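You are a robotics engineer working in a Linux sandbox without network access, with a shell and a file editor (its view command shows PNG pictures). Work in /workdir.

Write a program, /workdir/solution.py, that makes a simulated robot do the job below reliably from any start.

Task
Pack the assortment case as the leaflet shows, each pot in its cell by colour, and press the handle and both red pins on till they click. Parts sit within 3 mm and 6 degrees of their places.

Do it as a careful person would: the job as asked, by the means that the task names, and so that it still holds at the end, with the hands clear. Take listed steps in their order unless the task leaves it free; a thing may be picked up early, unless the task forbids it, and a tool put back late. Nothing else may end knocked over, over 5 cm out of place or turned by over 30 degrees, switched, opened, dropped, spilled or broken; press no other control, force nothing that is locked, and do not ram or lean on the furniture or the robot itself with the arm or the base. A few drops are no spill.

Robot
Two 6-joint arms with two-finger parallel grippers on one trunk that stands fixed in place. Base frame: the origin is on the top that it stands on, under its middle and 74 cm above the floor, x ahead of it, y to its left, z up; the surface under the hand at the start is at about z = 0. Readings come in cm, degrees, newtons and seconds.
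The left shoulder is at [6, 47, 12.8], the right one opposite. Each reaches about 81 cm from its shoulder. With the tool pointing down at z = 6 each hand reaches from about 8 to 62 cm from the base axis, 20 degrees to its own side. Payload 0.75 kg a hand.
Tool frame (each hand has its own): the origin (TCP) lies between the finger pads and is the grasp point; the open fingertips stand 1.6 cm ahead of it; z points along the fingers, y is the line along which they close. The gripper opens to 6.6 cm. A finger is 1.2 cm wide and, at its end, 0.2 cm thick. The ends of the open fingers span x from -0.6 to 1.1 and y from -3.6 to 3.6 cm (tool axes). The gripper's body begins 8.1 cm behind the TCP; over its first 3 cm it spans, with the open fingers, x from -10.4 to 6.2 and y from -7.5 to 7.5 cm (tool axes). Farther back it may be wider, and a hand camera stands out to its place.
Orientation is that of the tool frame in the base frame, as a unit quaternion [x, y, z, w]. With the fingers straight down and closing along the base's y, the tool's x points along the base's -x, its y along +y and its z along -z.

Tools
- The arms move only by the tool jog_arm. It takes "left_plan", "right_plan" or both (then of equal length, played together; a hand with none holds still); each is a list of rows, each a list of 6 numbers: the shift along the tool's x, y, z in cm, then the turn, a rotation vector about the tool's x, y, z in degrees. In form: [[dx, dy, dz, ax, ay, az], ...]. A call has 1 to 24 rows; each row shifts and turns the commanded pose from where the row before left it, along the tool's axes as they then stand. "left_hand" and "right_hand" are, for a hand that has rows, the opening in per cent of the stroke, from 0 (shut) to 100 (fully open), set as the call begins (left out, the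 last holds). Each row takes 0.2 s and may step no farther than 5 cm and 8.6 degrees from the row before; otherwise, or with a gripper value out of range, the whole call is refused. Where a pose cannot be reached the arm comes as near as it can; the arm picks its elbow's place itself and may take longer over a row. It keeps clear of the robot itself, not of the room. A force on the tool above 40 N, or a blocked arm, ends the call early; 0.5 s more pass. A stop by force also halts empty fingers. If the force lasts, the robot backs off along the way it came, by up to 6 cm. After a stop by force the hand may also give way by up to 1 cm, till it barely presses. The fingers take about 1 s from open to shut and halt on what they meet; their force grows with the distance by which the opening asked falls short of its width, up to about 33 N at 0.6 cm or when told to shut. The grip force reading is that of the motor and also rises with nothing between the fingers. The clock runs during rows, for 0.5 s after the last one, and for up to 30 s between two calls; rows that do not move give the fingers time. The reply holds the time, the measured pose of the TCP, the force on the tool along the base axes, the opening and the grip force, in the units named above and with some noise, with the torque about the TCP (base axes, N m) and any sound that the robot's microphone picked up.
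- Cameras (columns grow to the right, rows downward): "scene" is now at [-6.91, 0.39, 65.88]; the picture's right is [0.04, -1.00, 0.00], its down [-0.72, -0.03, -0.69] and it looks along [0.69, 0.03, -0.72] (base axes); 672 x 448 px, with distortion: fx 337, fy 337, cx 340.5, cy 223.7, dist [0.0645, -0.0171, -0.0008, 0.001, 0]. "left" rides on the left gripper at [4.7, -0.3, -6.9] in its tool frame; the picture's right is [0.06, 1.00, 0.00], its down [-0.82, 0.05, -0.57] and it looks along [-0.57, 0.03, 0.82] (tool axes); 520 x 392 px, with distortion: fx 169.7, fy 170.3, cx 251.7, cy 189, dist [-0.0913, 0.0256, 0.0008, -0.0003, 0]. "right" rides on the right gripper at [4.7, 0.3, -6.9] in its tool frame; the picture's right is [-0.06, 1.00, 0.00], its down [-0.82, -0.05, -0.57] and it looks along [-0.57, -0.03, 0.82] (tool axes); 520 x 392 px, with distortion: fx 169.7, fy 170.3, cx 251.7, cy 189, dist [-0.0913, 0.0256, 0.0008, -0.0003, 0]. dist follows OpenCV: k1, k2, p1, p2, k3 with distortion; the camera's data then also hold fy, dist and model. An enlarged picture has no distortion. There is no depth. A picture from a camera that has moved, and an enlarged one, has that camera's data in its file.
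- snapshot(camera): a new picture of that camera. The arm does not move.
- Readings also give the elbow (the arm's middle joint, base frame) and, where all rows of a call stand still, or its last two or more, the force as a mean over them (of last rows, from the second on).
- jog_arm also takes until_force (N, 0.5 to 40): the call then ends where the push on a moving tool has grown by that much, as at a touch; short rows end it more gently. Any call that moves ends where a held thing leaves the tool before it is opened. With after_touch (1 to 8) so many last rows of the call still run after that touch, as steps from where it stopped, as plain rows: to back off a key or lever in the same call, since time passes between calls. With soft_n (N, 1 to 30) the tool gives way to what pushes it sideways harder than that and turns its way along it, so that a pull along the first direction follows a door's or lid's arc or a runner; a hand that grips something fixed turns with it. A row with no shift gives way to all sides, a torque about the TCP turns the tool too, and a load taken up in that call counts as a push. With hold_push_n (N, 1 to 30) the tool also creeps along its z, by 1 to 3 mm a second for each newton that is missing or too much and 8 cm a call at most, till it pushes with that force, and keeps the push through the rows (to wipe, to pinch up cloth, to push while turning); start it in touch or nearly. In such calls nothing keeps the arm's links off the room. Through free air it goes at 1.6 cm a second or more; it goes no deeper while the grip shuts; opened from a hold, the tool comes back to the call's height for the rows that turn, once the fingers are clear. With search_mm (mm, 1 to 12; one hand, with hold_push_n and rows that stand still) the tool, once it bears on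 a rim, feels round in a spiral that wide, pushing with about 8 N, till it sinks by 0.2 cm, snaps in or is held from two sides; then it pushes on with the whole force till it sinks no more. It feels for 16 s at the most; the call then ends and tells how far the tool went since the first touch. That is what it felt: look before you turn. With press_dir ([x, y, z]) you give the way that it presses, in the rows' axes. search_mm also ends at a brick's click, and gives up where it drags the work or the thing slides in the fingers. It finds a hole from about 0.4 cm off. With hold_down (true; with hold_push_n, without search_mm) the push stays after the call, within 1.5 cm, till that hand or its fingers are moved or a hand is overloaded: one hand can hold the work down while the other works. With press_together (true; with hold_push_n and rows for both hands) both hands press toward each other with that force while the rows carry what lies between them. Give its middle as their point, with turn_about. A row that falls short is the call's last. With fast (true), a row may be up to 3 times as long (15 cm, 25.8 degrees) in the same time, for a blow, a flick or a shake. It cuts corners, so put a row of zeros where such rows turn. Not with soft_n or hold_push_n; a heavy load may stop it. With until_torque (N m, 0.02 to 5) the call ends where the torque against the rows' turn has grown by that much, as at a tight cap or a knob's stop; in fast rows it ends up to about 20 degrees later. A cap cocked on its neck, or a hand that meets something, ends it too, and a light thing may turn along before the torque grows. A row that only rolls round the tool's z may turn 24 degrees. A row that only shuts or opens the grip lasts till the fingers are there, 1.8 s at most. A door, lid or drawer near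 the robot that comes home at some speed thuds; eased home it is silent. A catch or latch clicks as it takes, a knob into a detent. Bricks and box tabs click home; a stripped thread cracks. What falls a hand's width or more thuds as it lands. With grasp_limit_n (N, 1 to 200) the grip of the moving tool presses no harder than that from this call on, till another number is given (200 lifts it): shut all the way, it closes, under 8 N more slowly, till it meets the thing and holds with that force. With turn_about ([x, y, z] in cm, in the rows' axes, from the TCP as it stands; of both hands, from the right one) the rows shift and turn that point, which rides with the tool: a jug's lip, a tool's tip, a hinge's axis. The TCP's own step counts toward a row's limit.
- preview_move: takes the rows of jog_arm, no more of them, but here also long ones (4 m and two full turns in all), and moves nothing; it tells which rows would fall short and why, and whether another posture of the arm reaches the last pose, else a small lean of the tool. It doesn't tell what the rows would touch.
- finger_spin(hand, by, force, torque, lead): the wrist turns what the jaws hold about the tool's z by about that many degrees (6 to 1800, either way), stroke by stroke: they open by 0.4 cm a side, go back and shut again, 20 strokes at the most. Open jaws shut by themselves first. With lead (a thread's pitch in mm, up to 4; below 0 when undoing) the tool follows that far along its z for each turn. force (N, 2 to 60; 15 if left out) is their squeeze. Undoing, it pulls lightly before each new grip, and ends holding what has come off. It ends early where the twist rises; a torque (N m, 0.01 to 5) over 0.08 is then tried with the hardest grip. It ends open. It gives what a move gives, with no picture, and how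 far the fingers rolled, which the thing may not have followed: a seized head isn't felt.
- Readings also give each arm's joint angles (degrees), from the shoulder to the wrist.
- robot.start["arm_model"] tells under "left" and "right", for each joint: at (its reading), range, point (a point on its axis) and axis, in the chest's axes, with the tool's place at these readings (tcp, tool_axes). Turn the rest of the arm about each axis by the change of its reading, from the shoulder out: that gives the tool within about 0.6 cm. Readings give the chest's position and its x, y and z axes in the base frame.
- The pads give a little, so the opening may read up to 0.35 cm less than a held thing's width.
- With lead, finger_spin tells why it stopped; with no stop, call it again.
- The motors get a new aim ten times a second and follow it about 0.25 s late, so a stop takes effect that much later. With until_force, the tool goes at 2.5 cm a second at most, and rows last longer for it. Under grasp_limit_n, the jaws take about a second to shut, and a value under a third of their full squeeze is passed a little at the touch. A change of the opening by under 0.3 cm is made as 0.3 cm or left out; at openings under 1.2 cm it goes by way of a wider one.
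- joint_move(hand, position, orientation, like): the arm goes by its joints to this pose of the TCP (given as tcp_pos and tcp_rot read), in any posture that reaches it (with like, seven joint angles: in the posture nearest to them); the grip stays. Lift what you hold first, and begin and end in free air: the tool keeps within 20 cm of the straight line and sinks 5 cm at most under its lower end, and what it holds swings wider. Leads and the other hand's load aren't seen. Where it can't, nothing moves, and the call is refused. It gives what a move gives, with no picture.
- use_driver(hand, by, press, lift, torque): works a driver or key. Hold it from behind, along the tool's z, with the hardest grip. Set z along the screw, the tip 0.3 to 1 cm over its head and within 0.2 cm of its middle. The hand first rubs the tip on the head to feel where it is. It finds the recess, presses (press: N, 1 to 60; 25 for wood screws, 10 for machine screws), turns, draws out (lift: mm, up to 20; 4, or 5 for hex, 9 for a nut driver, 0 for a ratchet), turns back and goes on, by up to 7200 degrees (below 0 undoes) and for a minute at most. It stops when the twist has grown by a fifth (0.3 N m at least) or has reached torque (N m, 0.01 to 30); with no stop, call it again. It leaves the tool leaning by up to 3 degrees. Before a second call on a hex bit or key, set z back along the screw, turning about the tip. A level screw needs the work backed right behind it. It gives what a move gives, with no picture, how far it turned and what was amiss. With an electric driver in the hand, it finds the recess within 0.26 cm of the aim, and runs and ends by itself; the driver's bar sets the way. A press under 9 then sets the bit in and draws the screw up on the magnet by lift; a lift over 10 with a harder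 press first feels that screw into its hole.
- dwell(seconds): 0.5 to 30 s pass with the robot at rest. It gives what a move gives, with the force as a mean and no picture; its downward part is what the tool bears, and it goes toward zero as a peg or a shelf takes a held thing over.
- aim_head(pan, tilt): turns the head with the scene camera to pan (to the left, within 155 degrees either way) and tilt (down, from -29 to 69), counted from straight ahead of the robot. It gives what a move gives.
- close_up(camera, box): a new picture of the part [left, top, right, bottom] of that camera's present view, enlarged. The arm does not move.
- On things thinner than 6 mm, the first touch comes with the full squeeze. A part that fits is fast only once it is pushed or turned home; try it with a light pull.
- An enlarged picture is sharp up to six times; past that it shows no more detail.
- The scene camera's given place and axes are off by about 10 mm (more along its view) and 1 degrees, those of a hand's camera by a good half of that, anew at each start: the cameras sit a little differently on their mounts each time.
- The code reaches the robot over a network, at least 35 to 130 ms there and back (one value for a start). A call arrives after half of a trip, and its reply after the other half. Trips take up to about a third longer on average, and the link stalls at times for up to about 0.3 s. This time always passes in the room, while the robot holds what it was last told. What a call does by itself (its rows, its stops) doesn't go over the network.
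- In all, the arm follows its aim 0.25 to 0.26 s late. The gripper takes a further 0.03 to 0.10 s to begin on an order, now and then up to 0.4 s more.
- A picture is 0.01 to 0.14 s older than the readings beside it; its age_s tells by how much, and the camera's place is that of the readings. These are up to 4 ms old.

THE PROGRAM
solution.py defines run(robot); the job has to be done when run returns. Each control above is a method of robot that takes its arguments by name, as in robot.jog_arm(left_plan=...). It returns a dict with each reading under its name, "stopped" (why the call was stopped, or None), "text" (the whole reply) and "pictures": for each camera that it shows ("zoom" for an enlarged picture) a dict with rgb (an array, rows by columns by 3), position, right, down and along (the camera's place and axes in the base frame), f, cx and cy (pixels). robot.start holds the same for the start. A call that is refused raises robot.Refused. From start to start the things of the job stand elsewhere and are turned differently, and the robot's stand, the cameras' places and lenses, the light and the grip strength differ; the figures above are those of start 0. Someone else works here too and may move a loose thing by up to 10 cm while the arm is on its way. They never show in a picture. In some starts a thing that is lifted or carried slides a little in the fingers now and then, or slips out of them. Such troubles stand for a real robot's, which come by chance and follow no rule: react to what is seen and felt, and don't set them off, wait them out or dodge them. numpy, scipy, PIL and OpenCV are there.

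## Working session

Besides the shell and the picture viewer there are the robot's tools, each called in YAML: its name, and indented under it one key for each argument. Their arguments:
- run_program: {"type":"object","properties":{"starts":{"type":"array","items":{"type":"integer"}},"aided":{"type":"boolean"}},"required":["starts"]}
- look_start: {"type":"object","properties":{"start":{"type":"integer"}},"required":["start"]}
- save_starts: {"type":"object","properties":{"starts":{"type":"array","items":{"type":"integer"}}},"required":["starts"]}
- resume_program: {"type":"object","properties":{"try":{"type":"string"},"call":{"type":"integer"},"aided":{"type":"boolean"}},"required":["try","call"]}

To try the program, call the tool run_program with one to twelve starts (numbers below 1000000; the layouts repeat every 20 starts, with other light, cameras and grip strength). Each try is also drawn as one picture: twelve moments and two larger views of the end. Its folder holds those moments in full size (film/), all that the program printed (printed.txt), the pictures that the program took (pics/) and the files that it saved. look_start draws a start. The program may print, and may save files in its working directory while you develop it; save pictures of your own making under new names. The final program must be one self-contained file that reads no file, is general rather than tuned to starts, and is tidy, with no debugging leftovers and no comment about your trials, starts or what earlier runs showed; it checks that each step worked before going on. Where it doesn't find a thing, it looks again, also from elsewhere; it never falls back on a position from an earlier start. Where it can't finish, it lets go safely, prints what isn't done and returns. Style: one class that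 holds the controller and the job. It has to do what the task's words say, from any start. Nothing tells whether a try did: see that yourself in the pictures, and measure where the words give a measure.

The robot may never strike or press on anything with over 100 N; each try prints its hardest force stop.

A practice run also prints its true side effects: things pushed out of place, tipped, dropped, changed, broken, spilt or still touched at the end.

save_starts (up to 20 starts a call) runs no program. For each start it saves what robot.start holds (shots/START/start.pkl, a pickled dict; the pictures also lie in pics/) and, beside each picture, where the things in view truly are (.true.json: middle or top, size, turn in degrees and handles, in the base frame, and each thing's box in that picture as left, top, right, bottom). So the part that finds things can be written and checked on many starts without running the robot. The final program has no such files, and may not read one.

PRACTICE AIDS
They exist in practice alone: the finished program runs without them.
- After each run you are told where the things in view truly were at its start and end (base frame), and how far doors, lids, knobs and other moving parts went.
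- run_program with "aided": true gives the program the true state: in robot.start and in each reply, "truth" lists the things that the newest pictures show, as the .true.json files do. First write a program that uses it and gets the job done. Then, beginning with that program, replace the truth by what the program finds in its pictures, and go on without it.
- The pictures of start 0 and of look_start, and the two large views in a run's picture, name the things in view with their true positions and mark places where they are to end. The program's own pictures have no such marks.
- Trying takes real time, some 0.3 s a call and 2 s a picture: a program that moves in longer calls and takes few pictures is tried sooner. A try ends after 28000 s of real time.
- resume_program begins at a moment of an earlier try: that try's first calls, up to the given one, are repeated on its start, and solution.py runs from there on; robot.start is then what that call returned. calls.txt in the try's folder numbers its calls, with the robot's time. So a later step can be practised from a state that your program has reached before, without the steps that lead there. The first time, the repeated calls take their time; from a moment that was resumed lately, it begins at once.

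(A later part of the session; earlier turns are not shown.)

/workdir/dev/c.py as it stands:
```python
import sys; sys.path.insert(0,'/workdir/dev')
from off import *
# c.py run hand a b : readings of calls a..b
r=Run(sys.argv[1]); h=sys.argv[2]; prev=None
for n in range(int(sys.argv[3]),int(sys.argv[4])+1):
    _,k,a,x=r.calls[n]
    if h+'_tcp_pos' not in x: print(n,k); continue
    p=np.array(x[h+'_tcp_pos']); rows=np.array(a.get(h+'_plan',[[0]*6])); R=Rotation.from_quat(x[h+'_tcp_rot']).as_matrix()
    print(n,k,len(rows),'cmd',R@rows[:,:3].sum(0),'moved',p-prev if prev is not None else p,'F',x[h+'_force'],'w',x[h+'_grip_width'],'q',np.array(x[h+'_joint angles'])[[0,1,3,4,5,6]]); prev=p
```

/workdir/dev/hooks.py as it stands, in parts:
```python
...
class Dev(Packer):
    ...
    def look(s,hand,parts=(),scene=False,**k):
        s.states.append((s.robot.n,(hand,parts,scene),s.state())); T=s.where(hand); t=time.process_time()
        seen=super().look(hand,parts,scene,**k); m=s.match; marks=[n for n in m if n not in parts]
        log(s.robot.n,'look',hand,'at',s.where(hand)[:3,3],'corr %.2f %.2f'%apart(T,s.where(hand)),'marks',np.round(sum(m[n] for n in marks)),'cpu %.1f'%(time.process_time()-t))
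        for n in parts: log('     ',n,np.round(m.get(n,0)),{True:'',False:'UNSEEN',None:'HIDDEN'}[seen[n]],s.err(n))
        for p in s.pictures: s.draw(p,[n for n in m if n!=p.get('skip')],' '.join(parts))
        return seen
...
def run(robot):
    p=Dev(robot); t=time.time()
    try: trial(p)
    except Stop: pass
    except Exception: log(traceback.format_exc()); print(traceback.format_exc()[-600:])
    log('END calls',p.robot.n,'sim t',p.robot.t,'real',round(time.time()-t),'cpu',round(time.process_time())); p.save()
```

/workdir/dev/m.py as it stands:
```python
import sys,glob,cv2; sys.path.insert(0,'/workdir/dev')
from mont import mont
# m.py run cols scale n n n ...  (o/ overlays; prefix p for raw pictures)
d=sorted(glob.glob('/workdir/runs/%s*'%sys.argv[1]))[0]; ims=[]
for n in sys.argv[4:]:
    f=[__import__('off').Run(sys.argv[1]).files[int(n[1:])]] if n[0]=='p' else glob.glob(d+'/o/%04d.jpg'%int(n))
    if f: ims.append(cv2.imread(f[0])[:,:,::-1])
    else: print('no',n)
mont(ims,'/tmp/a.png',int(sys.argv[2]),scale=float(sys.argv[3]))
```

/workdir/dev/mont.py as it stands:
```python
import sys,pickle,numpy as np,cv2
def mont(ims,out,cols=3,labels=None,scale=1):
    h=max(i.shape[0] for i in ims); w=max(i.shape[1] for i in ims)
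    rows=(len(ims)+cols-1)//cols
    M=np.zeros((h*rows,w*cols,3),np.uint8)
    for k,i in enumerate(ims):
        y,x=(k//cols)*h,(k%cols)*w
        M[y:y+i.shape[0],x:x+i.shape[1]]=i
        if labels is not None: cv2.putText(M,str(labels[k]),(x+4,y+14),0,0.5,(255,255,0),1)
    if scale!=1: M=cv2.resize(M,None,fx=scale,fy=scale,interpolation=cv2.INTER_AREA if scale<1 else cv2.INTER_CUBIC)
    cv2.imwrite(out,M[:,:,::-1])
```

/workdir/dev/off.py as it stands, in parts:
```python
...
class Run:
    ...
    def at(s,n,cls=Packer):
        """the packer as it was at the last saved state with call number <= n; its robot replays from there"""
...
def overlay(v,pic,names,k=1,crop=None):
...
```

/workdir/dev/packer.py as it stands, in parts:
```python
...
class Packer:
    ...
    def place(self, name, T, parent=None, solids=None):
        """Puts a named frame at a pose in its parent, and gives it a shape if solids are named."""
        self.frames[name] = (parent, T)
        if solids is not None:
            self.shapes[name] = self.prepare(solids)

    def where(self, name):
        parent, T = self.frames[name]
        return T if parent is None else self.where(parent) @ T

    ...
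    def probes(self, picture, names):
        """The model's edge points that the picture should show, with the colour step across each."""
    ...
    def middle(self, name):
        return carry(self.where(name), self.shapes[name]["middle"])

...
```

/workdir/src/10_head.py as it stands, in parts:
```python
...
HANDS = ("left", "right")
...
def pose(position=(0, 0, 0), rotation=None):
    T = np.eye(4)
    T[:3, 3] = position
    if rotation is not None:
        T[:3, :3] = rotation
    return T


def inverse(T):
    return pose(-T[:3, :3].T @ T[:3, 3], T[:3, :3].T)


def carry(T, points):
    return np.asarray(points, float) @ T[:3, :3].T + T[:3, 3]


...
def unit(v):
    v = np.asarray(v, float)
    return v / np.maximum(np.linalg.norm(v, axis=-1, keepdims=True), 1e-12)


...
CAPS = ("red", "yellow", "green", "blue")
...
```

run_program:
  starts: [1,7,2,9]
  aided: true

```text
start 1: the program ran to its end; ended at 359 s after 236 calls; force stops 1, the hardest at 40 N; side effects: ac cross1 is still touched; picture: runs/013_start1/film.png
truly, at the start (base frame, cm): long divider middle [47.0, 28.5, 2.3], turned -90.0 degrees; short divider middle [37.0, 31.5, 2.3], turned 0.0 degrees; short divider middle [37.0, 27.5, 2.3], turned 0.0 degrees; short divider middle [37.0, 23.5, 2.3], turned 0.0 degrees; blue-lidded pot middle [39.0, -21.5, 3.6], turned -90.0 degrees; yellow-lidded pot middle [32.6, -15.3, 3.6], turned -90.0 degrees; green-lidded pot middle [45.4, -21.5, 3.6], turned -90.0 degrees; red-lidded pot middle [32.6, -27.7, 3.6], turned -90.0 degrees; red-lidded pot middle [54.0, -31.7, 1.6], turned 79.0 degrees; blue-lidded pot middle [39.0, -27.7, 3.6], turned -90.0 degrees; yellow-lidded pot middle [32.6, -21.5, 3.6], turned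 -90.0 degrees; green-lidded pot middle [39.0, -15.3, 3.6], turned -90.0 degrees; clear case lid middle [44.0, 3.0, 3.2], turned -90.0 degrees; black case handle middle [26.6, 35.5, 1.7], turned 142.0 degrees; red locking pin middle [26.5, -18.7, 4.4], turned -90.0 degrees; red locking pin middle [26.5, -24.3, 4.4], turned -90.0 degrees
truly, at the end (base frame, cm): long divider middle [31.2, 2.9, 2.5], turned -90.0 degrees; short divider middle [37.0, 31.5, 2.3], turned 0.0 degrees; short divider middle [26.6, -7.3, 20.5], turned -99.0 degrees; short divider middle [31.3, -2.0, 2.5], turned 0.0 degrees; blue-lidded pot middle [39.0, -21.5, 3.6], turned -90.0 degrees; yellow-lidded pot middle [32.6, -15.3, 3.6], turned -90.0 degrees; green-lidded pot middle [45.4, -21.5, 3.6], turned -90.0 degrees; red-lidded pot middle [32.6, -27.7, 3.6], turned -90.0 degrees; red-lidded pot middle [54.0, -31.7, 1.6], turned 79.0 degrees; blue-lidded pot middle [39.0, -27.7, 3.6], turned -90.0 degrees; yellow-lidded pot middle [32.6, -21.5, 3.6], turned -90.0 degrees; green-lidded pot middle [39.0, -15.3, 3.6], turned -90.0 degrees; clear case lid middle [44.0, 3.0, 3.2], turned -90.0 degrees; black case handle middle [26.5, 35.5, 1.7], turned 142.0 degrees; red locking pin middle [26.5, -18.7, 4.4], turned -90.0 degrees; red locking pin middle [26.5, -24.3, 4.4], turned -90.0 degrees
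169 the short divider 2 does not go down
188 the right hand does not see the short divider 2
205 the fingers missed the short divider 2
222 the fingers missed the short divider 2
224 the arm met something on its way
226 the arm met something on its way
228 the arm met something on its way
230 the arm met something on its way
232 the arm met something on its way
234 the arm met something on its way
236 the arm met something on its way

start 7: the program ran to its end; ended at 945 s after 656 calls; force stops 0; side effects: none; picture: runs/013_start7/film.png
truly, at the start (base frame, cm): long divider middle [47.0, 18.5, 2.3], turned -90.0 degrees; short divider middle [37.0, 21.5, 2.3], turned 0.0 degrees; short divider middle [37.0, 17.5, 2.3], turned 0.0 degrees; short divider middle [37.0, 13.5, 2.3], turned 0.0 degrees; blue-lidded pot middle [39.0, -31.5, 3.6], turned -90.0 degrees; yellow-lidded pot middle [32.6, -25.3, 3.6], turned -90.0 degrees; green-lidded pot middle [45.4, -31.5, 3.6], turned -90.0 degrees; red-lidded pot middle [32.6, -37.7, 3.6], turned -90.0 degrees; red-lidded pot middle [43.1, -47.4, 2.0], turned 3.0 degrees; blue-lidded pot middle [39.0, -37.7, 3.6], turned -90.0 degrees; yellow-lidded pot middle [32.6, -31.5, 3.6], turned -90.0 degrees; green-lidded pot middle [39.0, -25.3, 3.6], turned -90.0 degrees; clear case lid middle [44.0, -7.0, 3.2], turned -90.0 degrees; black case handle middle [23.5, 18.1, 1.7], turned 110.0 degrees; red locking pin middle [26.5, -28.7, 4.4], turned -90.0 degrees; red locking pin middle [26.5, -34.3, 4.4], turned -90.0 degrees
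truly, at the end (base frame, cm): long divider middle [31.3, -7.1, 2.5], turned -90.0 degrees; short divider middle [31.2, -2.2, 2.5], turned 0.0 degrees; short divider middle [31.3, -7.1, 2.5], turned 0.0 degrees; short divider middle [31.2, -12.0, 2.5], turned 0.0 degrees; blue-lidded pot middle [33.6, 0.2, 3.8], turned -61.0 degrees; yellow-lidded pot middle [33.7, -4.7, 3.8], turned -74.0 degrees; green-lidded pot middle [28.8, -14.5, 3.8], turned -59.0 degrees; red-lidded pot middle [33.6, -14.5, 3.8], turned -43.0 degrees; red-lidded pot middle [28.7, 0.3, 3.8], turned 62.0 degrees; blue-lidded pot middle [28.7, -4.7, 3.8], turned -57.0 degrees; yellow-lidded pot middle [28.7, -9.6, 3.8], turned -76.0 degrees; green-lidded pot middle [33.7, -9.5, 3.8], turned -62.0 degrees; clear case lid middle [31.2, -7.1, 5.6], turned -90.0 degrees; black case handle middle [31.2, -7.1, 8.8], turned -89.0 degrees; red locking pin middle [31.3, 4.3, 5.3], turned -47.0 degrees; red locking pin middle [31.2, -18.4, 5.3], turned -31.0 degrees
The case is packed, closed and pinned.

start 2: the program ran to its end; ended at 1031 s after 705 calls; force stops 0; side effects: none; picture: runs/013_start2/film.png
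truly, at the start (base frame, cm): long divider middle [42.0, 28.5, 2.3], turned -90.0 degrees; short divider middle [32.0, 31.5, 2.3], turned 0.0 degrees; short divider middle [32.0, 27.5, 2.3], turned 0.0 degrees; short divider middle [32.0, 23.5, 2.3], turned 0.0 degrees; blue-lidded pot middle [34.0, -21.5, 3.6], turned -90.0 degrees; yellow-lidded pot middle [27.6, -15.3, 3.6], turned -90.0 degrees; green-lidded pot middle [40.4, -21.5, 3.6], turned -90.0 degrees; red-lidded pot middle [27.5, -37.2, 2.0], turned -156.0 degrees; red-lidded pot middle [41.0, -36.7, 1.6], turned -3.0 degrees; blue-lidded pot middle [34.0, -27.7, 3.6], turned -90.0 degrees; yellow-lidded pot middle [27.6, -21.5, 3.6], turned -90.0 degrees; green-lidded pot middle [34.0, -15.3, 3.6], turned -90.0 degrees; clear case lid middle [39.0, 3.0, 3.2], turned -90.0 degrees; black case handle middle [16.9, 32.0, 1.8], turned -93.0 degrees; red locking pin middle [21.5, -18.7, 4.4], turned -90.0 degrees; red locking pin middle [21.5, -24.3, 4.4], turned -90.0 degrees
truly, at the end (base frame, cm): long divider middle [26.1, 3.1, 2.5], turned -90.0 degrees; short divider middle [26.1, 7.9, 2.5], turned 0.0 degrees; short divider middle [26.1, 3.1, 2.5], turned 0.0 degrees; short divider middle [26.1, -1.8, 2.5], turned 0.0 degrees; blue-lidded pot middle [28.7, 10.3, 3.8], turned -74.0 degrees; yellow-lidded pot middle [28.5, 5.5, 3.8], turned -89.0 degrees; green-lidded pot middle [23.6, -4.2, 3.8], turned 0.0 degrees; red-lidded pot middle [28.5, -4.3, 3.8], turned 115.0 degrees; red-lidded pot middle [23.6, 10.5, 3.8], turned -84.0 degrees; blue-lidded pot middle [23.7, 5.5, 3.8], turned -90.0 degrees; yellow-lidded pot middle [23.6, 0.6, 3.8], turned -91.0 degrees; green-lidded pot middle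 [28.6, 0.6, 3.8], turned -75.0 degrees; clear case lid middle [26.1, 3.1, 5.6], turned -90.0 degrees; black case handle middle [26.1, 3.1, 8.8], turned -90.0 degrees; red locking pin middle [26.1, 14.5, 5.3], turned -132.0 degrees; red locking pin middle [26.2, -8.2, 5.3], turned -59.0 degrees
471 the green pot 2 is not where it should be
The case is packed, closed and pinned.

start 9: the program ran to its end; ended at 1078 s after 732 calls; force stops 0; side effects: none; picture: runs/013_start9/film.png
truly, at the start (base frame, cm): long divider middle [42.0, 33.5, 2.3], turned -90.0 degrees; short divider middle [32.0, 36.5, 2.3], turned 0.0 degrees; short divider middle [32.0, 32.5, 2.3], turned 0.0 degrees; short divider middle [32.0, 28.5, 2.3], turned 0.0 degrees; blue-lidded pot middle [34.0, -16.5, 3.6], turned -90.0 degrees; yellow-lidded pot middle [27.6, -10.3, 3.6], turned -90.0 degrees; green-lidded pot middle [40.4, -16.5, 3.6], turned -90.0 degrees; red-lidded pot middle [30.0, -32.3, 2.0], turned 134.0 degrees; red-lidded pot middle [43.1, -27.5, 3.4], turned -88.0 degrees; blue-lidded pot middle [37.3, -31.5, 1.6], turned 175.0 degrees; yellow-lidded pot middle [27.6, -16.5, 3.6], turned -90.0 degrees; green-lidded pot middle [34.0, -10.3, 3.6], turned -90.0 degrees; clear case lid middle [39.0, 8.0, 3.2], turned -90.0 degrees; black case handle middle [21.3, 36.3, 1.7], turned 164.0 degrees; red locking pin middle [21.5, -13.7, 4.4], turned -90.0 degrees; red locking pin middle [21.5, -19.3, 4.4], turned -90.0 degrees
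truly, at the end (base frame, cm): long divider middle [26.1, 8.1, 2.5], turned -90.0 degrees; short divider middle [26.1, 12.9, 2.5], turned 0.0 degrees; short divider middle [26.1, 8.1, 2.5], turned 0.0 degrees; short divider middle [26.1, 3.2, 2.5], turned 0.0 degrees; blue-lidded pot middle [28.6, 15.5, 3.8], turned -106.0 degrees; yellow-lidded pot middle [28.6, 10.5, 3.8], turned -75.0 degrees; green-lidded pot middle [23.6, 0.8, 3.8], turned -91.0 degrees; red-lidded pot middle [23.7, 15.4, 3.8], turned -124.0 degrees; red-lidded pot middle [28.6, 0.7, 3.8], turned -44.0 degrees; blue-lidded pot middle [23.7, 10.7, 3.8], turned -64.0 degrees; yellow-lidded pot middle [23.6, 5.5, 3.8], turned -103.0 degrees; green-lidded pot middle [28.7, 5.5, 3.8], turned -73.0 degrees; clear case lid middle [26.1, 8.1, 5.6], turned -90.0 degrees; black case handle middle [26.1, 8.1, 8.8], turned 90.0 degrees; red locking pin middle [26.2, 19.5, 5.3], turned -105.0 degrees; red locking pin middle [26.1, -3.3, 5.3], turned -75.0 degrees
555 the lid 1 is not where it should be
The case is packed, closed and pinned.
```

```bash
cd /workdir; awk '/===== short divider 2/{f=1} f' runs/013_start1/log.txt | cut -c1-190 | head -130; tail -n1 runs/013_*/log.txt
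```

```text
===== short divider 2 call 128 t 213.6
ROUTE short divider 2 0.70 left [0.   2.   1.95] [ 0.  0. -1.] final cpu 0.2
129 grip left 1.9 -> 1.87 0.2
130 travel left [ 4.05 24.54  8.85] err [-0.01 -0.05  0.07] q [-34.  17.  99.   1.  65. -31.]
132 look left at [ 4.06 24.51  8.88] corr 0.05 0.24 marks [339. 614. 100.] cpu 0.2
      short divider 2 [143. 145.  60.]  est-true [-0.02  0.05 -0.  ] true [ 5.8 24.5  2.3] yaw 0.0/-179.9 tilt 0/0.6
133 glide left err [ 0.06 -0.02 -0.05] 0.21 F [1.1, -1.5, 2.2] w 1.87
135 look left at [ 4.08 24.58  5.58] corr 0.03 0.12 marks [314. 566.  81.] cpu 0.2
      short divider 2 [147. 150.  52.]  est-true [ 0.    0.05 -0.01] true [ 5.8 24.5  2.3] yaw 0.0/-180.0 tilt 0/0.5
136 glide left err [0.02 0.01 0.05] 0.27 F [0.6, -1.9, 3.1] w 1.87
136 settle 0 from [0.03 0.01 0.04] to [0.03 0.01 0.04] 0.27
137 grip left 0 -> 0.13 33.2
138 glide left err [ 0.1  -0.05  0.12] 0.25 F [0.6, -0.4, -4.3] w 0.13
141 look left at [ 4.04 24.46  7.33] corr 0.02 0.16 marks [646. 949. 252.] cpu 0.3
      short divider 2 [124. 135.  46.]  est-true [0.1  0.09 0.08] true [ 5.8 24.4  5.9] yaw 0.0/179.7 tilt 1/1.2
      recon 45 45(0.03,0) 
ROUTE short divider 2 0.26 left [-0.06  2.12  1.77] [ 0.01  0.01 -1.  ] final cpu 0.0
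142 travel left [-1.61 -0.12  9.1 ] err [ 0.15 -0.08 -0.1 ] q [-60.  46.  54.  -3.  84. -56.]
145 look left at [-1.48 -0.17  8.96] corr 0.05 0.21 marks [1371. 1985.  587.] cpu 0.4
      short divider 2 [ 61. 137.   8.] UNSEEN est-true [ 0.05  0.04 -0.03] true [ 0.2 -0.2  7.4] yaw 0.0/-180.0 tilt 6/5.4
      recon 5 9(0.07,2) 15(1.03,17) 9(0.72,16) 17(1.56,35) 17(1.56,41) -7(3.93,73) 6(3.06,66) MOVED est-true [-0.43 -0.08 -1.37] true [ 0.2 -0.2  7.4] yaw 0.0/177.0 tilt 6/40.5
147 glide left err [ 0.08 -0.16  0.33] 0.27 F [2.5, -7.1, 0.3] w 0.13
150 look left at [-2.61 -0.26  7.97] corr 0.02 0.20 marks [1048. 1569.  391.] cpu 0.4
      short divider 2 [25. 61.  1.] UNSEEN est-true [ 0.41 -0.05 -1.4 ] true [-0.3 -0.2  7.7] yaw 1.0/179.7 tilt 29/5.3
      recon -1 1(0.39,2) 1(1.11,19) 1(0.90,21) 6(2.67,39) 6(1.89,45) -6(3.59,78) 0(3.74,76) MOVED est-true [-0.57 -0.02 -3.78] true [-0.3 -0.2  7.7] yaw 1.0/179.6 tilt 29/44.0
151 settle 1 from [-1.68 -0.18 -1.72] to [-0.04 -0.07 -0.12] 0.38
154 look left at [-3.97 -0.19  7.85] corr 0.16 0.65 marks [1163. 1973.  389.] cpu 0.5
      short divider 2 [50. 72. 17.]  est-true [ 1.92  0.28 -3.21] true [-1.9 -0.1  9.1] yaw -1.0/-176.7 tilt 68/3.9
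      recon 16 17(0.12,1) 
159 settle 5 from [-0.01  0.22 -0.09] to [-0.01 -0.05 -0.08] 0.53
160 glide left err [-0.02 -0.11  0.01] 0.16 F [-0.9, 6.8, 2.2] w 0.13
161 glide left err [-0.02 -0.01 -0.17] 0.32 F [0.0, -5.6, -1.2] w 0.13
162 glide left err [ 0.03  0.03 -0.14] 0.42 F [0.7, 5.6, 1.7] w 0.13
163 glide left err [0.13 0.07 0.03] 0.29 F [0.9, -1.7, 2.3] w 0.13
164 glide left err [ 0.02 -0.19  0.79] 0.97 F [-1.3, 7.2, 8.2] w 0.13
165 bear 2 moved [ 0.02 -0.    0.01] F [-0.9, -2.6, 11.4] w 0.13 
166 bear 5 moved [0.03 0.05 0.01] F [0.4, -3.8, 14.9] w 0.13 
167 bear 8 moved [0.02 0.05 0.03] F [2.2, -3.6, 18.6] w 0.13 
169 lowered to [0.2  0.73 0.84]
169 !!!! TROUBLE the short divider 2 does not go down
172 glide left err [ 0.02 -0.1   0.13] 0.41 F [0.5, -0.2, -4.1] w 0.13
===== short divider 2 call 173 t 273.0
ROUTE short divider 2 4.71 left [-0.13  3.44  2.39] [-0.   -0.95 -0.3 ] meet cpu 0.2
   meet at [-3.63 -9.14 12.28] giver z [ 0.5  -0.17 -0.85] taker z [-0.43  0.56 -0.71] [-0.   -2.    1.95] [ 0.  0. -1.]
175 travel left [-5.19 -9.4  17.07] err [ 0.12 -0.07 -0.3 ] q [-79.  45.  46.  30.  75. -36.]
178 look left at [-5.07 -9.5  16.81] corr 0.05 0.46 marks [1311. 1751.  604.] cpu 0.4
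      short divider 2 [44. 55.  6.]  est-true [ 0.03  1.02 -3.67] true [ -3.3 -11.   16.5] yaw -48.0/148.2 tilt 32/45.2
      recon 7 10(0.32,1) 
179 grip right 1.9 -> 1.91 0.0
180 travel right [  2.61 -16.87  18.7 ] err [-0.07 -0.01 -0.12] q [29. 26. 80. 49. 85. 58.]
181 look right at [  2.63 -16.86  18.52] corr 0.11 0.32 marks [ 729. 1024.  400.] cpu 0.1
182 glide right err [-0.05  0.14 -0.16] 0.61 F [2.2, 0.4, 0.5] w 1.91
184 look right at [  0.61 -14.15  15.31] corr 0.08 0.20 marks [1311. 1776.  710.] cpu 0.3
      short divider 2 [15. 38.  1.] UNSEEN est-true [ 0.04  0.9  -3.69] true [ -3.3 -10.9  16.5] yaw -48.0/148.3 tilt 32/45.3
187 look right at [  0.63 -14.16  15.31] corr 0.02 0.04 marks [1617. 2130.  862.] cpu 0.5
      short divider 2 [ 20.  87. -10.] UNSEEN est-true [ 0.04  0.9  -3.69] true [ -3.3 -10.9  16.5] yaw -48.0/148.3 tilt 32/45.3
      recon -12 7(0.77,12) 
188 glide right err [ 0.13 -0.12 -0.06] 0.57 F [-0.8, 1.2, -3.5] w 1.91
188 !!!! TROUBLE the right hand does not see the short divider 2
===== short divider 2 call 189 t 295.8
ROUTE short divider 2 4.68 left [-0.04  3.34  2.48] [ 0.05 -0.96 -0.29] meet cpu 0.2
   meet at [-9.14 -9.6  15.88] giver z [ 0.31 -0.47 -0.83] taker z [-0.45  0.45 -0.77] [-0.   -2.    1.95] [ 0.  0. -1.]
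190 travel left [-9.57 -8.32 20.7 ] err [0.23 0.   0.11] q [-77.  28.  66.  16.  55. -30.]
193 look left at [-9.38 -8.28 20.88] corr 0.08 0.23 marks [1669. 2230.  838.] cpu 0.4
      short divider 2 [36. 63.  1.]  est-true [-0.48 -0.03 -3.57] true [ -7.9 -10.1  20.7] yaw -48.0/122.8 tilt 34/38.0
      recon 0 6(0.30,2) MOVED est-true [-0.59  0.14 -3.79] true [ -7.9 -10.1  20.7] yaw -48.0/123.0 tilt 34/39.6
194 travel right [ -2.81 -16.22  23.61] err [-0.   -0.06  0.12] q [37. 19. 77. 42. 91. 89.]
195 look right at [ -2.76 -16.29  23.7 ] corr 0.07 0.27 marks [ 786. 1040.  415.] cpu 0.1
196 glide right err [0.04 0.03 0.14] 0.30 F [1.2, -0.2, 2.0] w 1.91
198 look right at [ -4.81 -14.1   20.3 ] corr 0.06 0.26 marks [1082. 1406.  649.] cpu 0.2
      short divider 2 0 HIDDEN est-true [-0.59  0.13 -3.78] true [ -7.9 -10.1  20.7] yaw -48.0/123.2 tilt 34/39.6
199 glide right err [ 0.07 -0.02  0.02] 0.29 F [0.3, 0.2, 2.5] w 1.91
201 look right at [ -5.99 -12.96  18.03] corr 0.07 0.12 marks [ 963. 1219.  602.] cpu 0.2
      short divider 2 0 HIDDEN est-true [-0.59  0.13 -3.78] true [ -7.9 -10.1  20.7] yaw -48.0/123.2 tilt 34/39.6
202 glide right err [ 0.06 -0.04 -0.06] 0.15 F [0.9, -0.2, 1.6] w 1.91
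202 settle 0 from [ 0.07 -0.04 -0.06] to [ 0.07 -0.04 -0.06] 0.15
203 grip right 0 -> 0.0 24.5
204 grip right 1.9 -> 1.89 0.0
205 glide right err [-0.03 -0.07  0.04] 0.43 F [1.0, 0.2, -4.0] w 1.89
205 !!!! TROUBLE the fingers missed the short divider 2
===== short divider 2 call 206 t 316.1
ROUTE short divider 2 4.71 left [-0.04  3.27  2.62] [ 0.04 -0.96 -0.28] meet cpu 0.2
   meet at [-14.77  -3.37  15.38] giver z [ 0.31 -0.37 -0.88] taker z [-0.56  0.43 -0.7 ] [-0.   -2.    1.95] [ 0.  0. -1.]
207 travel left [-14.88  -2.61  20.35] err [0.01 0.1  0.06] q [-84.  19.  78.  19.  61. -45.]
210 look left at [-14.91  -2.51  20.33] corr 0.09 0.16 marks [1300. 2006.  500.] cpu 0.4
      short divider 2 [37. 41.  7.]  est-true [-0.92  0.2  -3.94] true [-13.2  -4.   20. ] yaw -40.0/130.2 tilt 29/45.9
      recon 7 7(0.63,6) 
211 travel right [-7.08 -9.64 21.78] err [-0.04 -0.06 -0.03] q [45. 26. 73. 49. 88. 87.]
212 look right at [-7.12 -9.7  21.7 ] corr 0.04 0.24 marks [457. 606. 257.] cpu 0.1
213 glide right err [-0.06 -0.01  0.12] 0.41 F [0.9, 0.4, 1.2] w 1.89
215 look right at [-9.72 -7.67 18.77] corr 0.04 0.25 marks [535. 681. 312.] cpu 0.2
      short divider 2 0 HIDDEN est-true [-0.91  0.19 -3.92] true [-13.2  -4.   20. ] yaw -40.0/130.3 tilt 29/45.9
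216 glide right err [-0.   -0.06  0.02] 0.11 F [0.9, 0.6, 2.3] w 1.89
218 look right at [-11.17  -6.53  16.76] corr 0.06 0.20 marks [456. 570. 242.] cpu 0.2
      short divider 2 0 HIDDEN est-true [-0.91  0.19 -3.92] true [-13.2  -4.   20. ] yaw -40.0/130.3 tilt 29/45.9
219 glide right err [-0.01 -0.   -0.01] 0.30 F [0.7, -0.2, 2.4] w 1.89
219 settle 0 from [-0.01 -0.   -0.  ] to [-0.01 -0.   -0.  ] 0.30
220 grip right 0 -> 0.0 25.5
221 grip right 1.9 -> 1.89 0.0
222 glide right err [ 0.04 -0.03 -0.03] 0.48 F [0.5, -0.4, -3.3] w 1.89
222 !!!! TROUBLE the fingers missed the short divider 2
===== short divider 2 call 223 t 335.5
ROUTE short divider 2 4.68 left [-0.04  3.39  2.68] [ 0.04 -0.96 -0.27] meet cpu 0.2
   meet at [-4.34 -4.69 17.85] giver z [ 0.35 -0.43 -0.83] taker z [-0.29  0.59 -0.75] [-0.   -2.    1.95] [ 0.  0. -1.]
224 !!!! TROUBLE the arm met something on its way
===== short divider 2 call 225 t 339.2
ROUTE short divider 2 4.71 left [-0.04  3.39  2.68] [ 0.04 -0.96 -0.27] meet cpu 0.2
   meet at [-5.6  -9.97 15.89] giver z [ 0.46 -0.45 -0.77] taker z [-0.1   0.62 -0.78] [-0.   -2.    1.95] [ 0.  0. -1.]
226 !!!! TROUBLE the arm met something on its way
===== short divider 2 call 227 t 342.3
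ROUTE short divider 2 4.71 left [-0.04  3.39  2.68] [ 0.04 -0.96 -0.27] meet cpu 0.2
   meet at [-2.91 -6.98 13.33] giver z [ 0.45 -0.45 -0.77] taker z [-0.3   0.49 -0.82] [-0.   -2.    1.95] [ 0.  0. -1.]
228 !!!! TROUBLE the arm met something on its way
===== short divider 2 call 229 t 345.2
ROUTE short divider 2 4.70 left [-0.04  3.39  2.68] [ 0.04 -0.96 -0.27] meet cpu 0.2
   meet at [-9.6  -9.67 15.55] giver z [ 0.17 -0.48 -0.86] taker z [-0.51  0.5  -0.7 ] [-0.   -2.    1.95] [ 0.  0. -1.]
230 !!!! TROUBLE the arm met something on its way
===== short divider 2 call 231 t 348.4
ROUTE short divider 2 4.69 left [-0.04  3.39  2.68] [ 0.04 -0.96 -0.27] meet cpu 0.2
   meet at [-5.51 -6.98 12.49] giver z [ 0.41 -0.31 -0.86] taker z [-0.4   0.57 -0.72] [-0.   -2.    1.95] [ 0.  0. -1.]
232 !!!! TROUBLE the arm met something on its way
===== short divider 2 call 233 t 352.6
ROUTE short divider 2 4.70 left [-0.04  3.39  2.68] [ 0.04 -0.96 -0.27] meet cpu 0.2
   meet at [-11.64  -8.38  15.45] giver z [ 0.34 -0.52 -0.79] taker z [-0.28  0.51 -0.81] [-0.   -2.    1.95] [ 0.  0. -1.]
234 !!!! TROUBLE the arm met something on its way
===== short divider 2 call 235 t 355.7
ROUTE short divider 2 4.72 left [-0.04  3.39  2.68] [ 0.04 -0.96 -0.27] meet cpu 0.2
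   meet at [ -4.32 -11.8   17.97] giver z [ 0.41 -0.47 -0.78] taker z [ 0.03  0.67 -0.74] [-0.   -2.    1.95] [ 0.  0. -1.]
   236 jog_arm stopped stopped in row 10 (left hand): the force on the tool passed its limit at 40 N (the readings are from after the stop); the commanded pose is now the measured one ['stop
236 !!!! TROUBLE the arm met something on its way
==> runs/013_start1/log.txt <==
END calls 236 sim t 358.7 real 546 cpu 23

==> runs/013_start2/log.txt <==
END calls 705 sim t 1030.9 real 1596 cpu 88

==> runs/013_start7/log.txt <==
END calls 656 sim t 944.9 real 1526 cpu 69

==> runs/013_start9/log.txt <==
END calls 732 sim t 1078.2 real 1665 cpu 93
```

```bash
cd /workdir && python3 dev/m.py 013_start1 3 0.85 143 144 145 148 149 150; python3 dev/c.py 013_start1 left 222 228 | cut -c1-220
```

```text
222 jog_arm 1 cmd [0. 0. 0.] moved [16.98  0.67 20.31] F [1.9, -8.1, 0.9] w 0.13 q [ 83.5   7.7  89.7 -19.1  60.6  45.1]
223 close_up
224 jog_arm 13 cmd [ 9.01 -4.04  2.85] moved [ 7.36 -2.39  2.42] F [-9.8, 8.5, -2.5] w 0.15 q [ 73.8  12.1  80.2 -13.6  58.4  11.5]
225 close_up
226 jog_arm 9 cmd [-1.89 -5.24 -2.47] moved [ 1.67 -3.16 -1.07] F [-8.3, 28.6, 6.2] w 0.15 q [ 77.   18.6  75.6 -28.   56.5  17.7]
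227 close_up
228 jog_arm 9 cmd [ 2.68  3.68 -3.19] moved [-0.52  0.74 -0.85] F [-6.5, 0.4, 15.0] w 0.13 q [ 75.6  13.9  85.4 -25.9  45.4  28.3]
```

View /tmp/a.png

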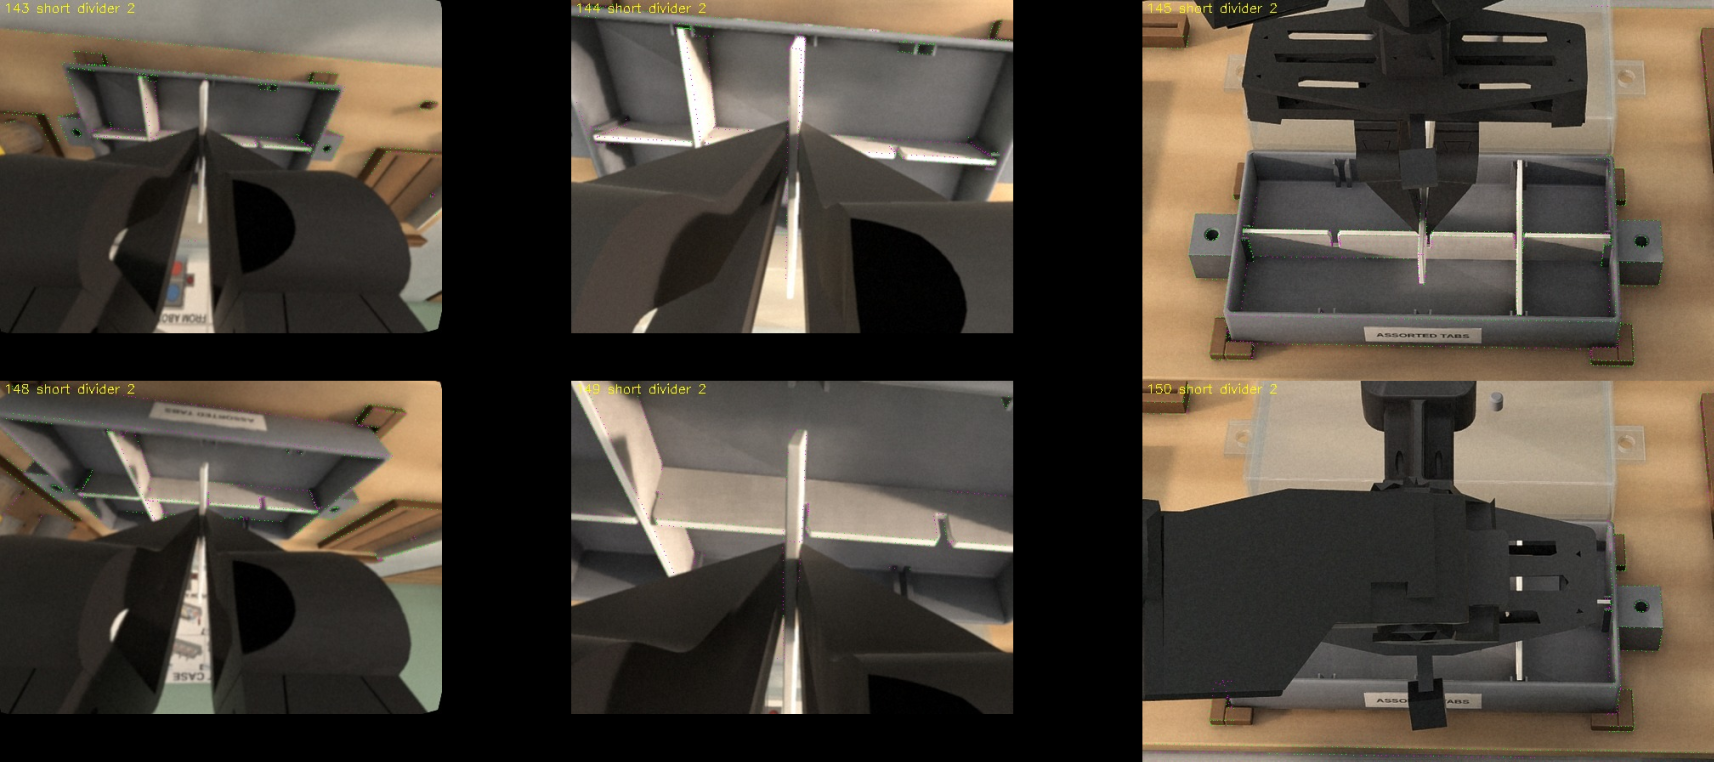

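```bash
cd /workdir && cat > /tmp/d.py <<'E'
import sys; sys.path.insert(0,'/workdir/dev')
from off import *
r=Run('013_start1'); p=r.at(142); print(p.info); n='short divider 2'
f=p.fit
def g(*a):
    x=f(*a); print({k:v for k,v in x[1].items() if 'divider' in k}); global F; F=dict(p.frames); return x
p.fit=g; print(p.look(*p.info)); p.frames=F
mont([overlay(p,p.pictures[1],[n],3,(p.middle(n),420,1100)),overlay(p,p.pictures[2],[n],4,(p.middle(n),420,1100))],'/tmp/a.png',2,scale=1)
for q in p.pictures: print(len(p.probes(q,[n])['solid']))
E
python3 /tmp/d.py
```

```text
('left', ['short divider 2'], True)
{'long divider 1': array([271. , 475. ,  88.4]), 'short divider 1': array([105.  , 163.  ,  45.89]), 'short divider 3': array([4.  , 9.  , 0.61]), 'short divider 2': array([ 61.  , 137.  ,   7.53])}
{'short divider 2': False}
48
84
52
```

View /tmp/a.png

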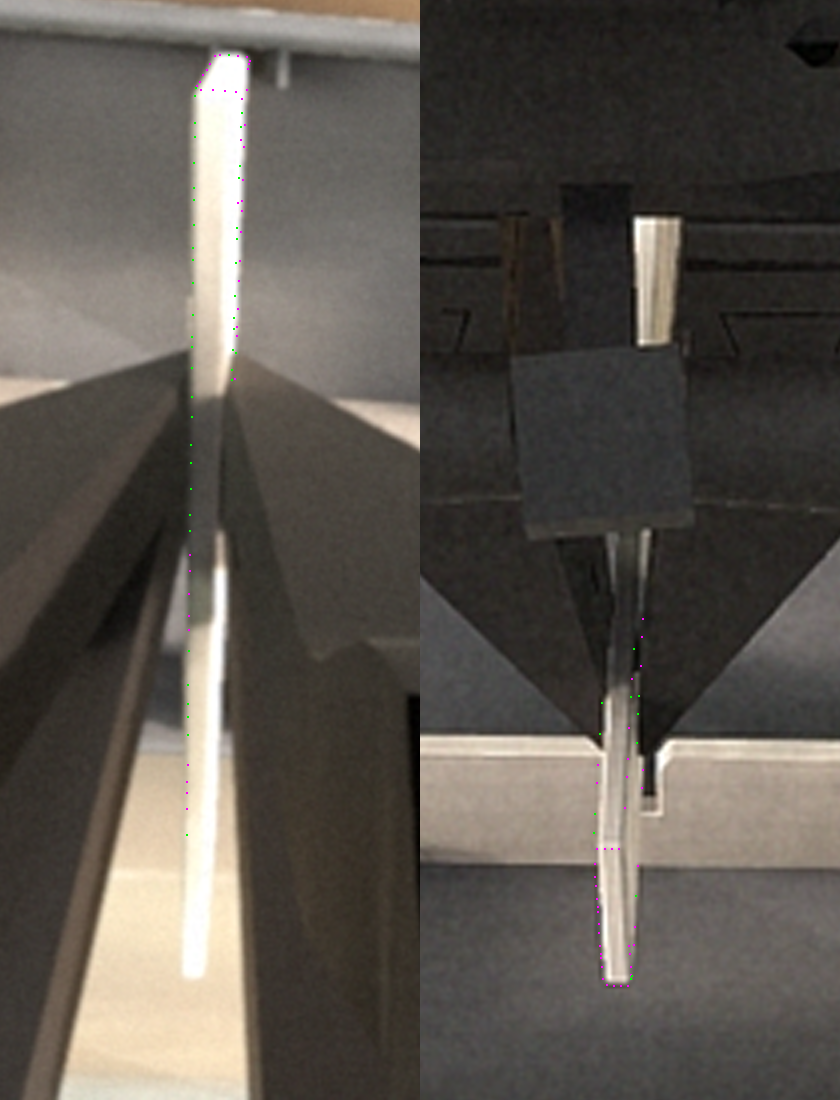

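```bash
cd /workdir && grep -B14 -A14 "TROUBLE" runs/013_start2/log.txt | cut -c1-170; echo; echo; grep -B8 -A12 "TROUBLE" runs/013_start9/log.txt | cut -c1-170; grep -c UNSEEN runs/013_*/log.txt; grep -h "misfit" runs/013_start[279]/log.txt | awk '{print $2,$3,$4,$5,$6,$7,$8,$9}' | uniq | grep pot | sort -k4 | tail -5
```

```text
      green pot 2 [25. 44. 12.]  est-true [ 0.04  0.03 -0.05] true [-2.8 -7.3  9.4] yaw -90.0/90.2 tilt 1/0.5
      recon 12 12(0.01,0) 
460 glide right err [-0.1  -0.18 -0.18] 0.37 F [-0.2, 1.2, 1.8] w 3.16
463 look right at [-2.44 -7.2   7.1 ] corr 0.03 0.04 marks [1464. 2068.  679.] cpu 0.5
      green pot 2 [34. 56. 22.]  est-true [ 0.02  0.05 -0.08] true [-2.7 -7.5  4.6] yaw -90.0/90.2 tilt 0/0.2
      recon 21 21(0.00,0) 
464 settle 1 from [-0.14 -0.19 -0.14] to [ 0.03 -0.04 -0.14] 0.20
465 glide right err [ 0.04 -0.08 -0.  ] 0.12 F [0.5, 0.1, 1.7] w 3.16
466 settle 1 from [ 0.05 -0.08 -0.  ] to [ 0.04  0.04 -0.  ] 0.34
467 grip right 4.06 -> 4.06 0.0
468 glide right err [-0.03 -0.12  0.15] 0.23 F [0.0, 1.0, -4.5] w 4.06
471 look right at [-2.42 -7.19 10.75] corr 0.04 0.16 marks [1812. 2502.  913.] cpu 0.5
      green pot 2 [30. 73. 34.] UNSEEN est-true [-0.03 -0.03 -0.03] true [-2.5 -7.2  3.8] yaw -90.0/90.1 tilt 0/0.3
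      recon 31 35(0.10,0) 
471 !!!! TROUBLE the green pot 2 is not where it should be
474 glide right err [-0.01 -0.06  0.23] 0.14 F [0.8, 1.1, -3.3] w 4.06
===== the green pot in cell 8 call 475 t 674.1
477 travel right [ -3.5 -53.5  20. ] err [ 0.02 -0.17  0.22] q [-11. -24. 115.  -3.  90.  -9.]
481 gather: missing [] cpu 1.5
     new green pot 2 est-true [-0.02  0.03 -0.03] true [-2.5 -7.2  3.8] yaw -90.0/90.0 tilt 0/0.5
482 grip right 6.6 -> 6.58 0.1
484 travel right [ -2.69 -11.67  11.79] err [-0.09 -0.02  0.04] q [59. 24. 84. 14. 70. -4.]
485 look right at [ -2.81 -11.7   11.84] corr 0.03 0.20 marks [ 705. 1003.  393.] cpu 0.1
487 two views: green pot est-true [-0.03  0.04  0.02] true [-2.5 -7.2  3.8] yaw -90.0/90.0 tilt 0/0.4 cpu 4.1
ROUTE green pot 2 0.26 right [0.   0.   4.35] [ 0.  0. -1.] final cpu 0.4
488 grip right 4.9 -> 4.87 0.1
490 travel right [-2.36 -7.36 11.47] err [-0.09 -0.07 -0.06] q [ 68.  34.  69.  -2.  77. 114.]
493 look right at [-2.45 -7.44 11.38] corr 0.04 0.22 marks [2197. 2859. 1140.] cpu 0.6
      green pot 2 [63. 96. 48.]  est-true [-0.02  0.05  0.  ] true [-2.5 -7.2  3.8] yaw -90.0/90.0 tilt 0/0.5


550 travel right [12.64 -0.07 11.55] err [ 0.02 -0.22 -0.23] q [ 55.  58.  32.  16.  67. -37.]
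553 look right at [12.62 -0.27 11.33] corr 0.04 0.16 marks [ 784. 1147.  419.] cpu 0.4
      handle 1 [123. 193.  42.]  est-true [0.07 0.02 0.04] true [12.6 -0.3  9.6] yaw 90.0/89.9 tilt 1/0.8
      lid 1 [ 87. 294. -51.] UNSEEN est-true [ 0.06 -3.11 -0.05] true [12.6  3.1  3.2] yaw -90.0/90.5 tilt 0/0.3
      recon 42 42(0.01,0) 
555 look right at [12.61 -0.26 11.33] corr 0.01 0.03 marks [1101. 1445.  656.] cpu 0.3
      lid 1 [ 36. 216. -61.] UNSEEN est-true [ 0.06 -3.11 -0.05] true [12.6  3.1  3.2] yaw -90.0/90.5 tilt 0/0.3
      recon -66 -63(0.07,2) 
555 !!!! TROUBLE the lid 1 is not where it should be
558 glide right err [ 0.07  0.02 -0.28] 0.32 F [-8.1, -10.6, 0.6] w 1.5
===== the handle call 559 t 815.9
561 travel right [ -3.27 -59.7   20.  ] err [ 0.19 -0.05  0.19] q [-14. -23. 115.  -2.  88. -14.]
565 gather: missing [] cpu 5.9
     new lid 1 est-true [-0.   -0.08 -0.01] true [12.6  3.1  3.2] yaw -90.0/-89.7 tilt 0/0.6
566 grip left 6.6 -> 6.6 0.1
568 travel left [ 6.96 10.87 16.26] err [ 0.06  0.17 -0.06] q [-44.  10.  94.  -2.  63.  15.]
569 look left at [ 7.06 11.01 16.23] corr 0.06 0.13 marks [624. 884. 398.] cpu 0.2
571 two views: lid est-true [ 0.04 -0.04 -0.05] true [12.6  3.1  3.2] yaw -90.0/-89.9 tilt 0/0.3 cpu 0.5
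ROUTE handle 1 5.68 right [-0.04  0.15  2.66] [-0.01  0.49 -0.87] spare cpu 0.1
574 travel right [-12.03 -10.51   6.49] err [-0.09  0.17  0.14] q [ 78.  22. 102.  13.  27. -22.]
577 look right at [-12.18 -10.32   6.6 ] corr 0.07 0.17 marks [494. 729. 204.] cpu 0.4
runs/013_start1/log.txt:4
runs/013_start2/log.txt:2
runs/013_start7/log.txt:1
runs/013_start9/log.txt:3
yellow pot 2 [0.12 0.02 0.14]  
blue pot 2 [0.13 0. 0.12]  
blue pot 2 [0.13 0.03 0.23]  
red pot 1 [0.14 0.02 0.07]  
green pot 1 [0.18 0. 0.25]  
```

```bash
cd /workdir && cat > dev/reg.py <<'E'
# replays the looks of some runs; usage: reg.py out.pkl run...
import sys,os; sys.path.insert(0,'/workdir/dev'); os.environ['OMP_NUM_THREADS']='1'
from off import *
cv2.setNumThreads(1)
TRUE={'long divider':'long divider','short divider':'short divider','handle':'black case handle','lid':'clear case lid','lid with handle':'clear case lid','pin':'red locking pin',**{c+' pot':c+'-lidded pot' for c in CAPS}}
class P(Packer):
    def fit(s,*a):
        r=super().fit(*a); s.match=r[1]; s.F=dict(s.frames); return r
def one(run):
    out=[]; rng=np.random.default_rng(1); run,_,lim=run.partition(':'); r=Run(run)
    O=np.array([x for x in r.D['start']['truth'] if x['name']=='long divider'][0]['centre'])-[15.8,25.5,2.3]
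    for m,info,st in r.D['states']:
        if not(isinstance(info,tuple) and info[0] in HANDS and info[1]) or lim and m>int(lim): continue
        p=r.at(m,P)
        if p.info!=info: continue
        doubt=dict(p.doubt); before=dict(p.frames)
        try: v=p.look(*info)
        except AssertionError: continue
        truth=next(r.calls[k][3]['truth'] for k in range(p.robot.k,0,-1) if k in r.calls and r.calls[k][3].get('truth')); M=p.match; p.frames=F=p.F
        marks=sum(M[n] for n in M if n not in info[1])
        for n in info[1]:
            if n not in p.parts or n not in M: continue
            p.frames=dict(F); kind=p.parts[n]; c=p.middle(n) if 'with' not in n else carry(p.where(n),2.25*Z); t=[x for x in truth if x['name']==TRUE[kind]]
            if not t: continue
            x=min(t,key=lambda x:np.linalg.norm(np.array(x['centre'])-O-c)); e=c-(np.array(x['centre'])-O); tilt=np.degrees(np.arccos(min(p.where(n)[2,2],1)))-x['tilt']
            neg=[]
            for d in (1.0,2.5):
                p.frames=dict(F); T=p.where(n); par=F[n][0]; s=unit(rng.normal(size=3)*(1,1,.3))*d; T=pose(s)@T
                p.place(n,T if par is None else inverse(p.where(par))@T,par)
                if sum(p.probes(q,[n])['firm'].sum() for q in p.pictures)>24:
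                    mm=p.fit(p.pictures,[n],{n:doubt[n]})[1][n]
                    cc=p.middle(n) if 'with' not in n else carry(p.where(n),2.25*Z)
                    if np.linalg.norm(cc-c)>.6: neg.append(mm)
            out.append(dict(run=run,m=m,name=n,kind=kind,held=n in p.held.values(),M=M[n],e=e,tilt=tilt,neg=neg,marks=marks,v=v[n]))
    return out
if __name__=='__main__':
    from multiprocessing import Pool
    res=sum(Pool(2).map(one,sys.argv[2:],1),[]); pickle.dump(res,open(sys.argv[1],'wb'))
E
cat > dev/regs.py <<'E'
import sys,pickle,numpy as np
np.set_printoptions(suppress=True,precision=2,linewidth=200)
R=pickle.load(open(sys.argv[1],'rb')); good=[x for x in R if np.linalg.norm(x['e'])<.6]
sh=lambda M:M[0]/max(M[1],24); sc=lambda M:M[2]/max(M[1],24)
for g in ('divider','pot','handle','lid','lid with handle','pin'):
  for held in (0,1):
    X=[x for x in good if (x['kind']==g or x['kind'].endswith(' '+g) and g!='handle') and x['held']==held]
    if not X: continue
    N=[m for x in X for m in x['neg']] or [np.zeros(3)]; P=lambda f,A,q:np.percentile([f(a) for a in A],q)
    print('%-8.8s %d n%4d share'%(g,held,len(X)),P(sh,[x['M'] for x in X],[0,5,50]),'neg',P(sh,N,[50,95,100]),'score',P(sc,[x['M'] for x in X],[0,5,50]),'neg',P(sc,N,[50,95,100]),'rms',np.sqrt(np.mean([x['e']**2 for x in X],0)),'%.1f'%np.sqrt(np.mean([x['tilt']**2 for x in X])))
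print('marks',np.percentile([sh(x['marks']) for x in R],[0,5,50]))
for x in sorted(good,key=lambda x:sh(x['M']))[:int(sys.argv[2])]: print(x['run'],x['m'],x['name'],x['held'],x['M'],x['e'],x['v'])
print('off:')
for x in R:
    if np.linalg.norm(x['e'])>=.3: print(x['run'],x['m'],x['name'],x['held'],x['M'],x['e'],x['v'])
E
time python3 dev/reg.py /tmp/r0.pkl 013_start1:144 013_start2 013_start7 013_start9 012_start0 012_start1 012_start2 012_start8 && python3 dev/regs.py /tmp/r0.pkl 10
```

```text
divider  0 n  44 share [0.59 0.71 0.98] neg [0.04 0.88 0.96] score [0.24 0.3  0.41] neg [-0.24  0.45  0.52] rms [0.04 0.06 0.03] 0.9
divider  1 n  48 share [0.45 0.53 0.77] neg [0.07 0.57 0.77] score [0.05 0.09 0.22] neg [-0.26  0.06  0.2 ] rms [0.05 0.04 0.07] 0.9
pot      0 n  99 share [0.41 0.61 0.94] neg [0.04 0.26 0.58] score [0.29 0.34 0.52] neg [-0.27 -0.08  0.36] rms [0.03 0.03 0.03] 0.4
pot      1 n  83 share [0.57 0.71 0.97] neg [0.05 0.26 0.47] score [0.25 0.32 0.55] neg [-0.26 -0.1   0.28] rms [0.04 0.04 0.05] 0.6
handle   0 n  20 share [0.61 0.69 0.82] neg [0.04 0.64 0.71] score [0.15 0.18 0.33] neg [-0.23  0.14  0.22] rms [0.05 0.04 0.03] 1.7
handle   1 n  52 share [0.56 0.64 0.73] neg [0.08 0.42 0.84] score [0.14 0.18 0.25] neg [-0.21  0.02  0.36] rms [0.1  0.07 0.1 ] 1.2
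lid      0 n  21 share [0.47 0.66 0.81] neg [0.13 0.32 0.4 ] score [0.18 0.21 0.37] neg [-0.28 -0.12 -0.02] rms [0.05 0.04 0.08] 0.4
lid with 0 n  10 share [0.79 0.8  0.84] neg [0.21 0.32 0.32] score [0.45 0.45 0.49] neg [-0.21 -0.09 -0.08] rms [0.04 0.03 0.07] 0.2
lid with 1 n  21 share [0.75 0.77 0.84] neg [0.14 0.39 0.42] score [0.37 0.4  0.47] neg [-0.24 -0.    0.01] rms [0.07 0.03 0.08] 0.6
pin      0 n  50 share [0.51 0.7  0.94] neg [0.03 0.41 0.81] score [0.06 0.26 0.5 ] neg [-0.28  0.03  0.4 ] rms [0.03 0.04 0.06] 0.6
pin      1 n  43 share [0.54 0.64 0.94] neg [0.04 0.27 0.53] score [0.11 0.19 0.51] neg [-0.28 -0.14  0.1 ] rms [0.03 0.04 0.05] 0.9
real	2m4.628s
user	3m56.343s
sys	0m1.354s
Traceback (most recent call last):
  File "/workdir/dev/regs.py", line 11, in <module>
    print('marks',np.percentile([sh(x['marks']) for x in R],[0,5,50]))
                                 ~~^^^^^^^^^^^^
  File "/workdir/dev/regs.py", line 4, in <lambda>
    sh=lambda M:M[0]/max(M[1],24); sc=lambda M:M[2]/max(M[1],24)
                ~^^^
TypeError: 'int' object is not subscriptable
```

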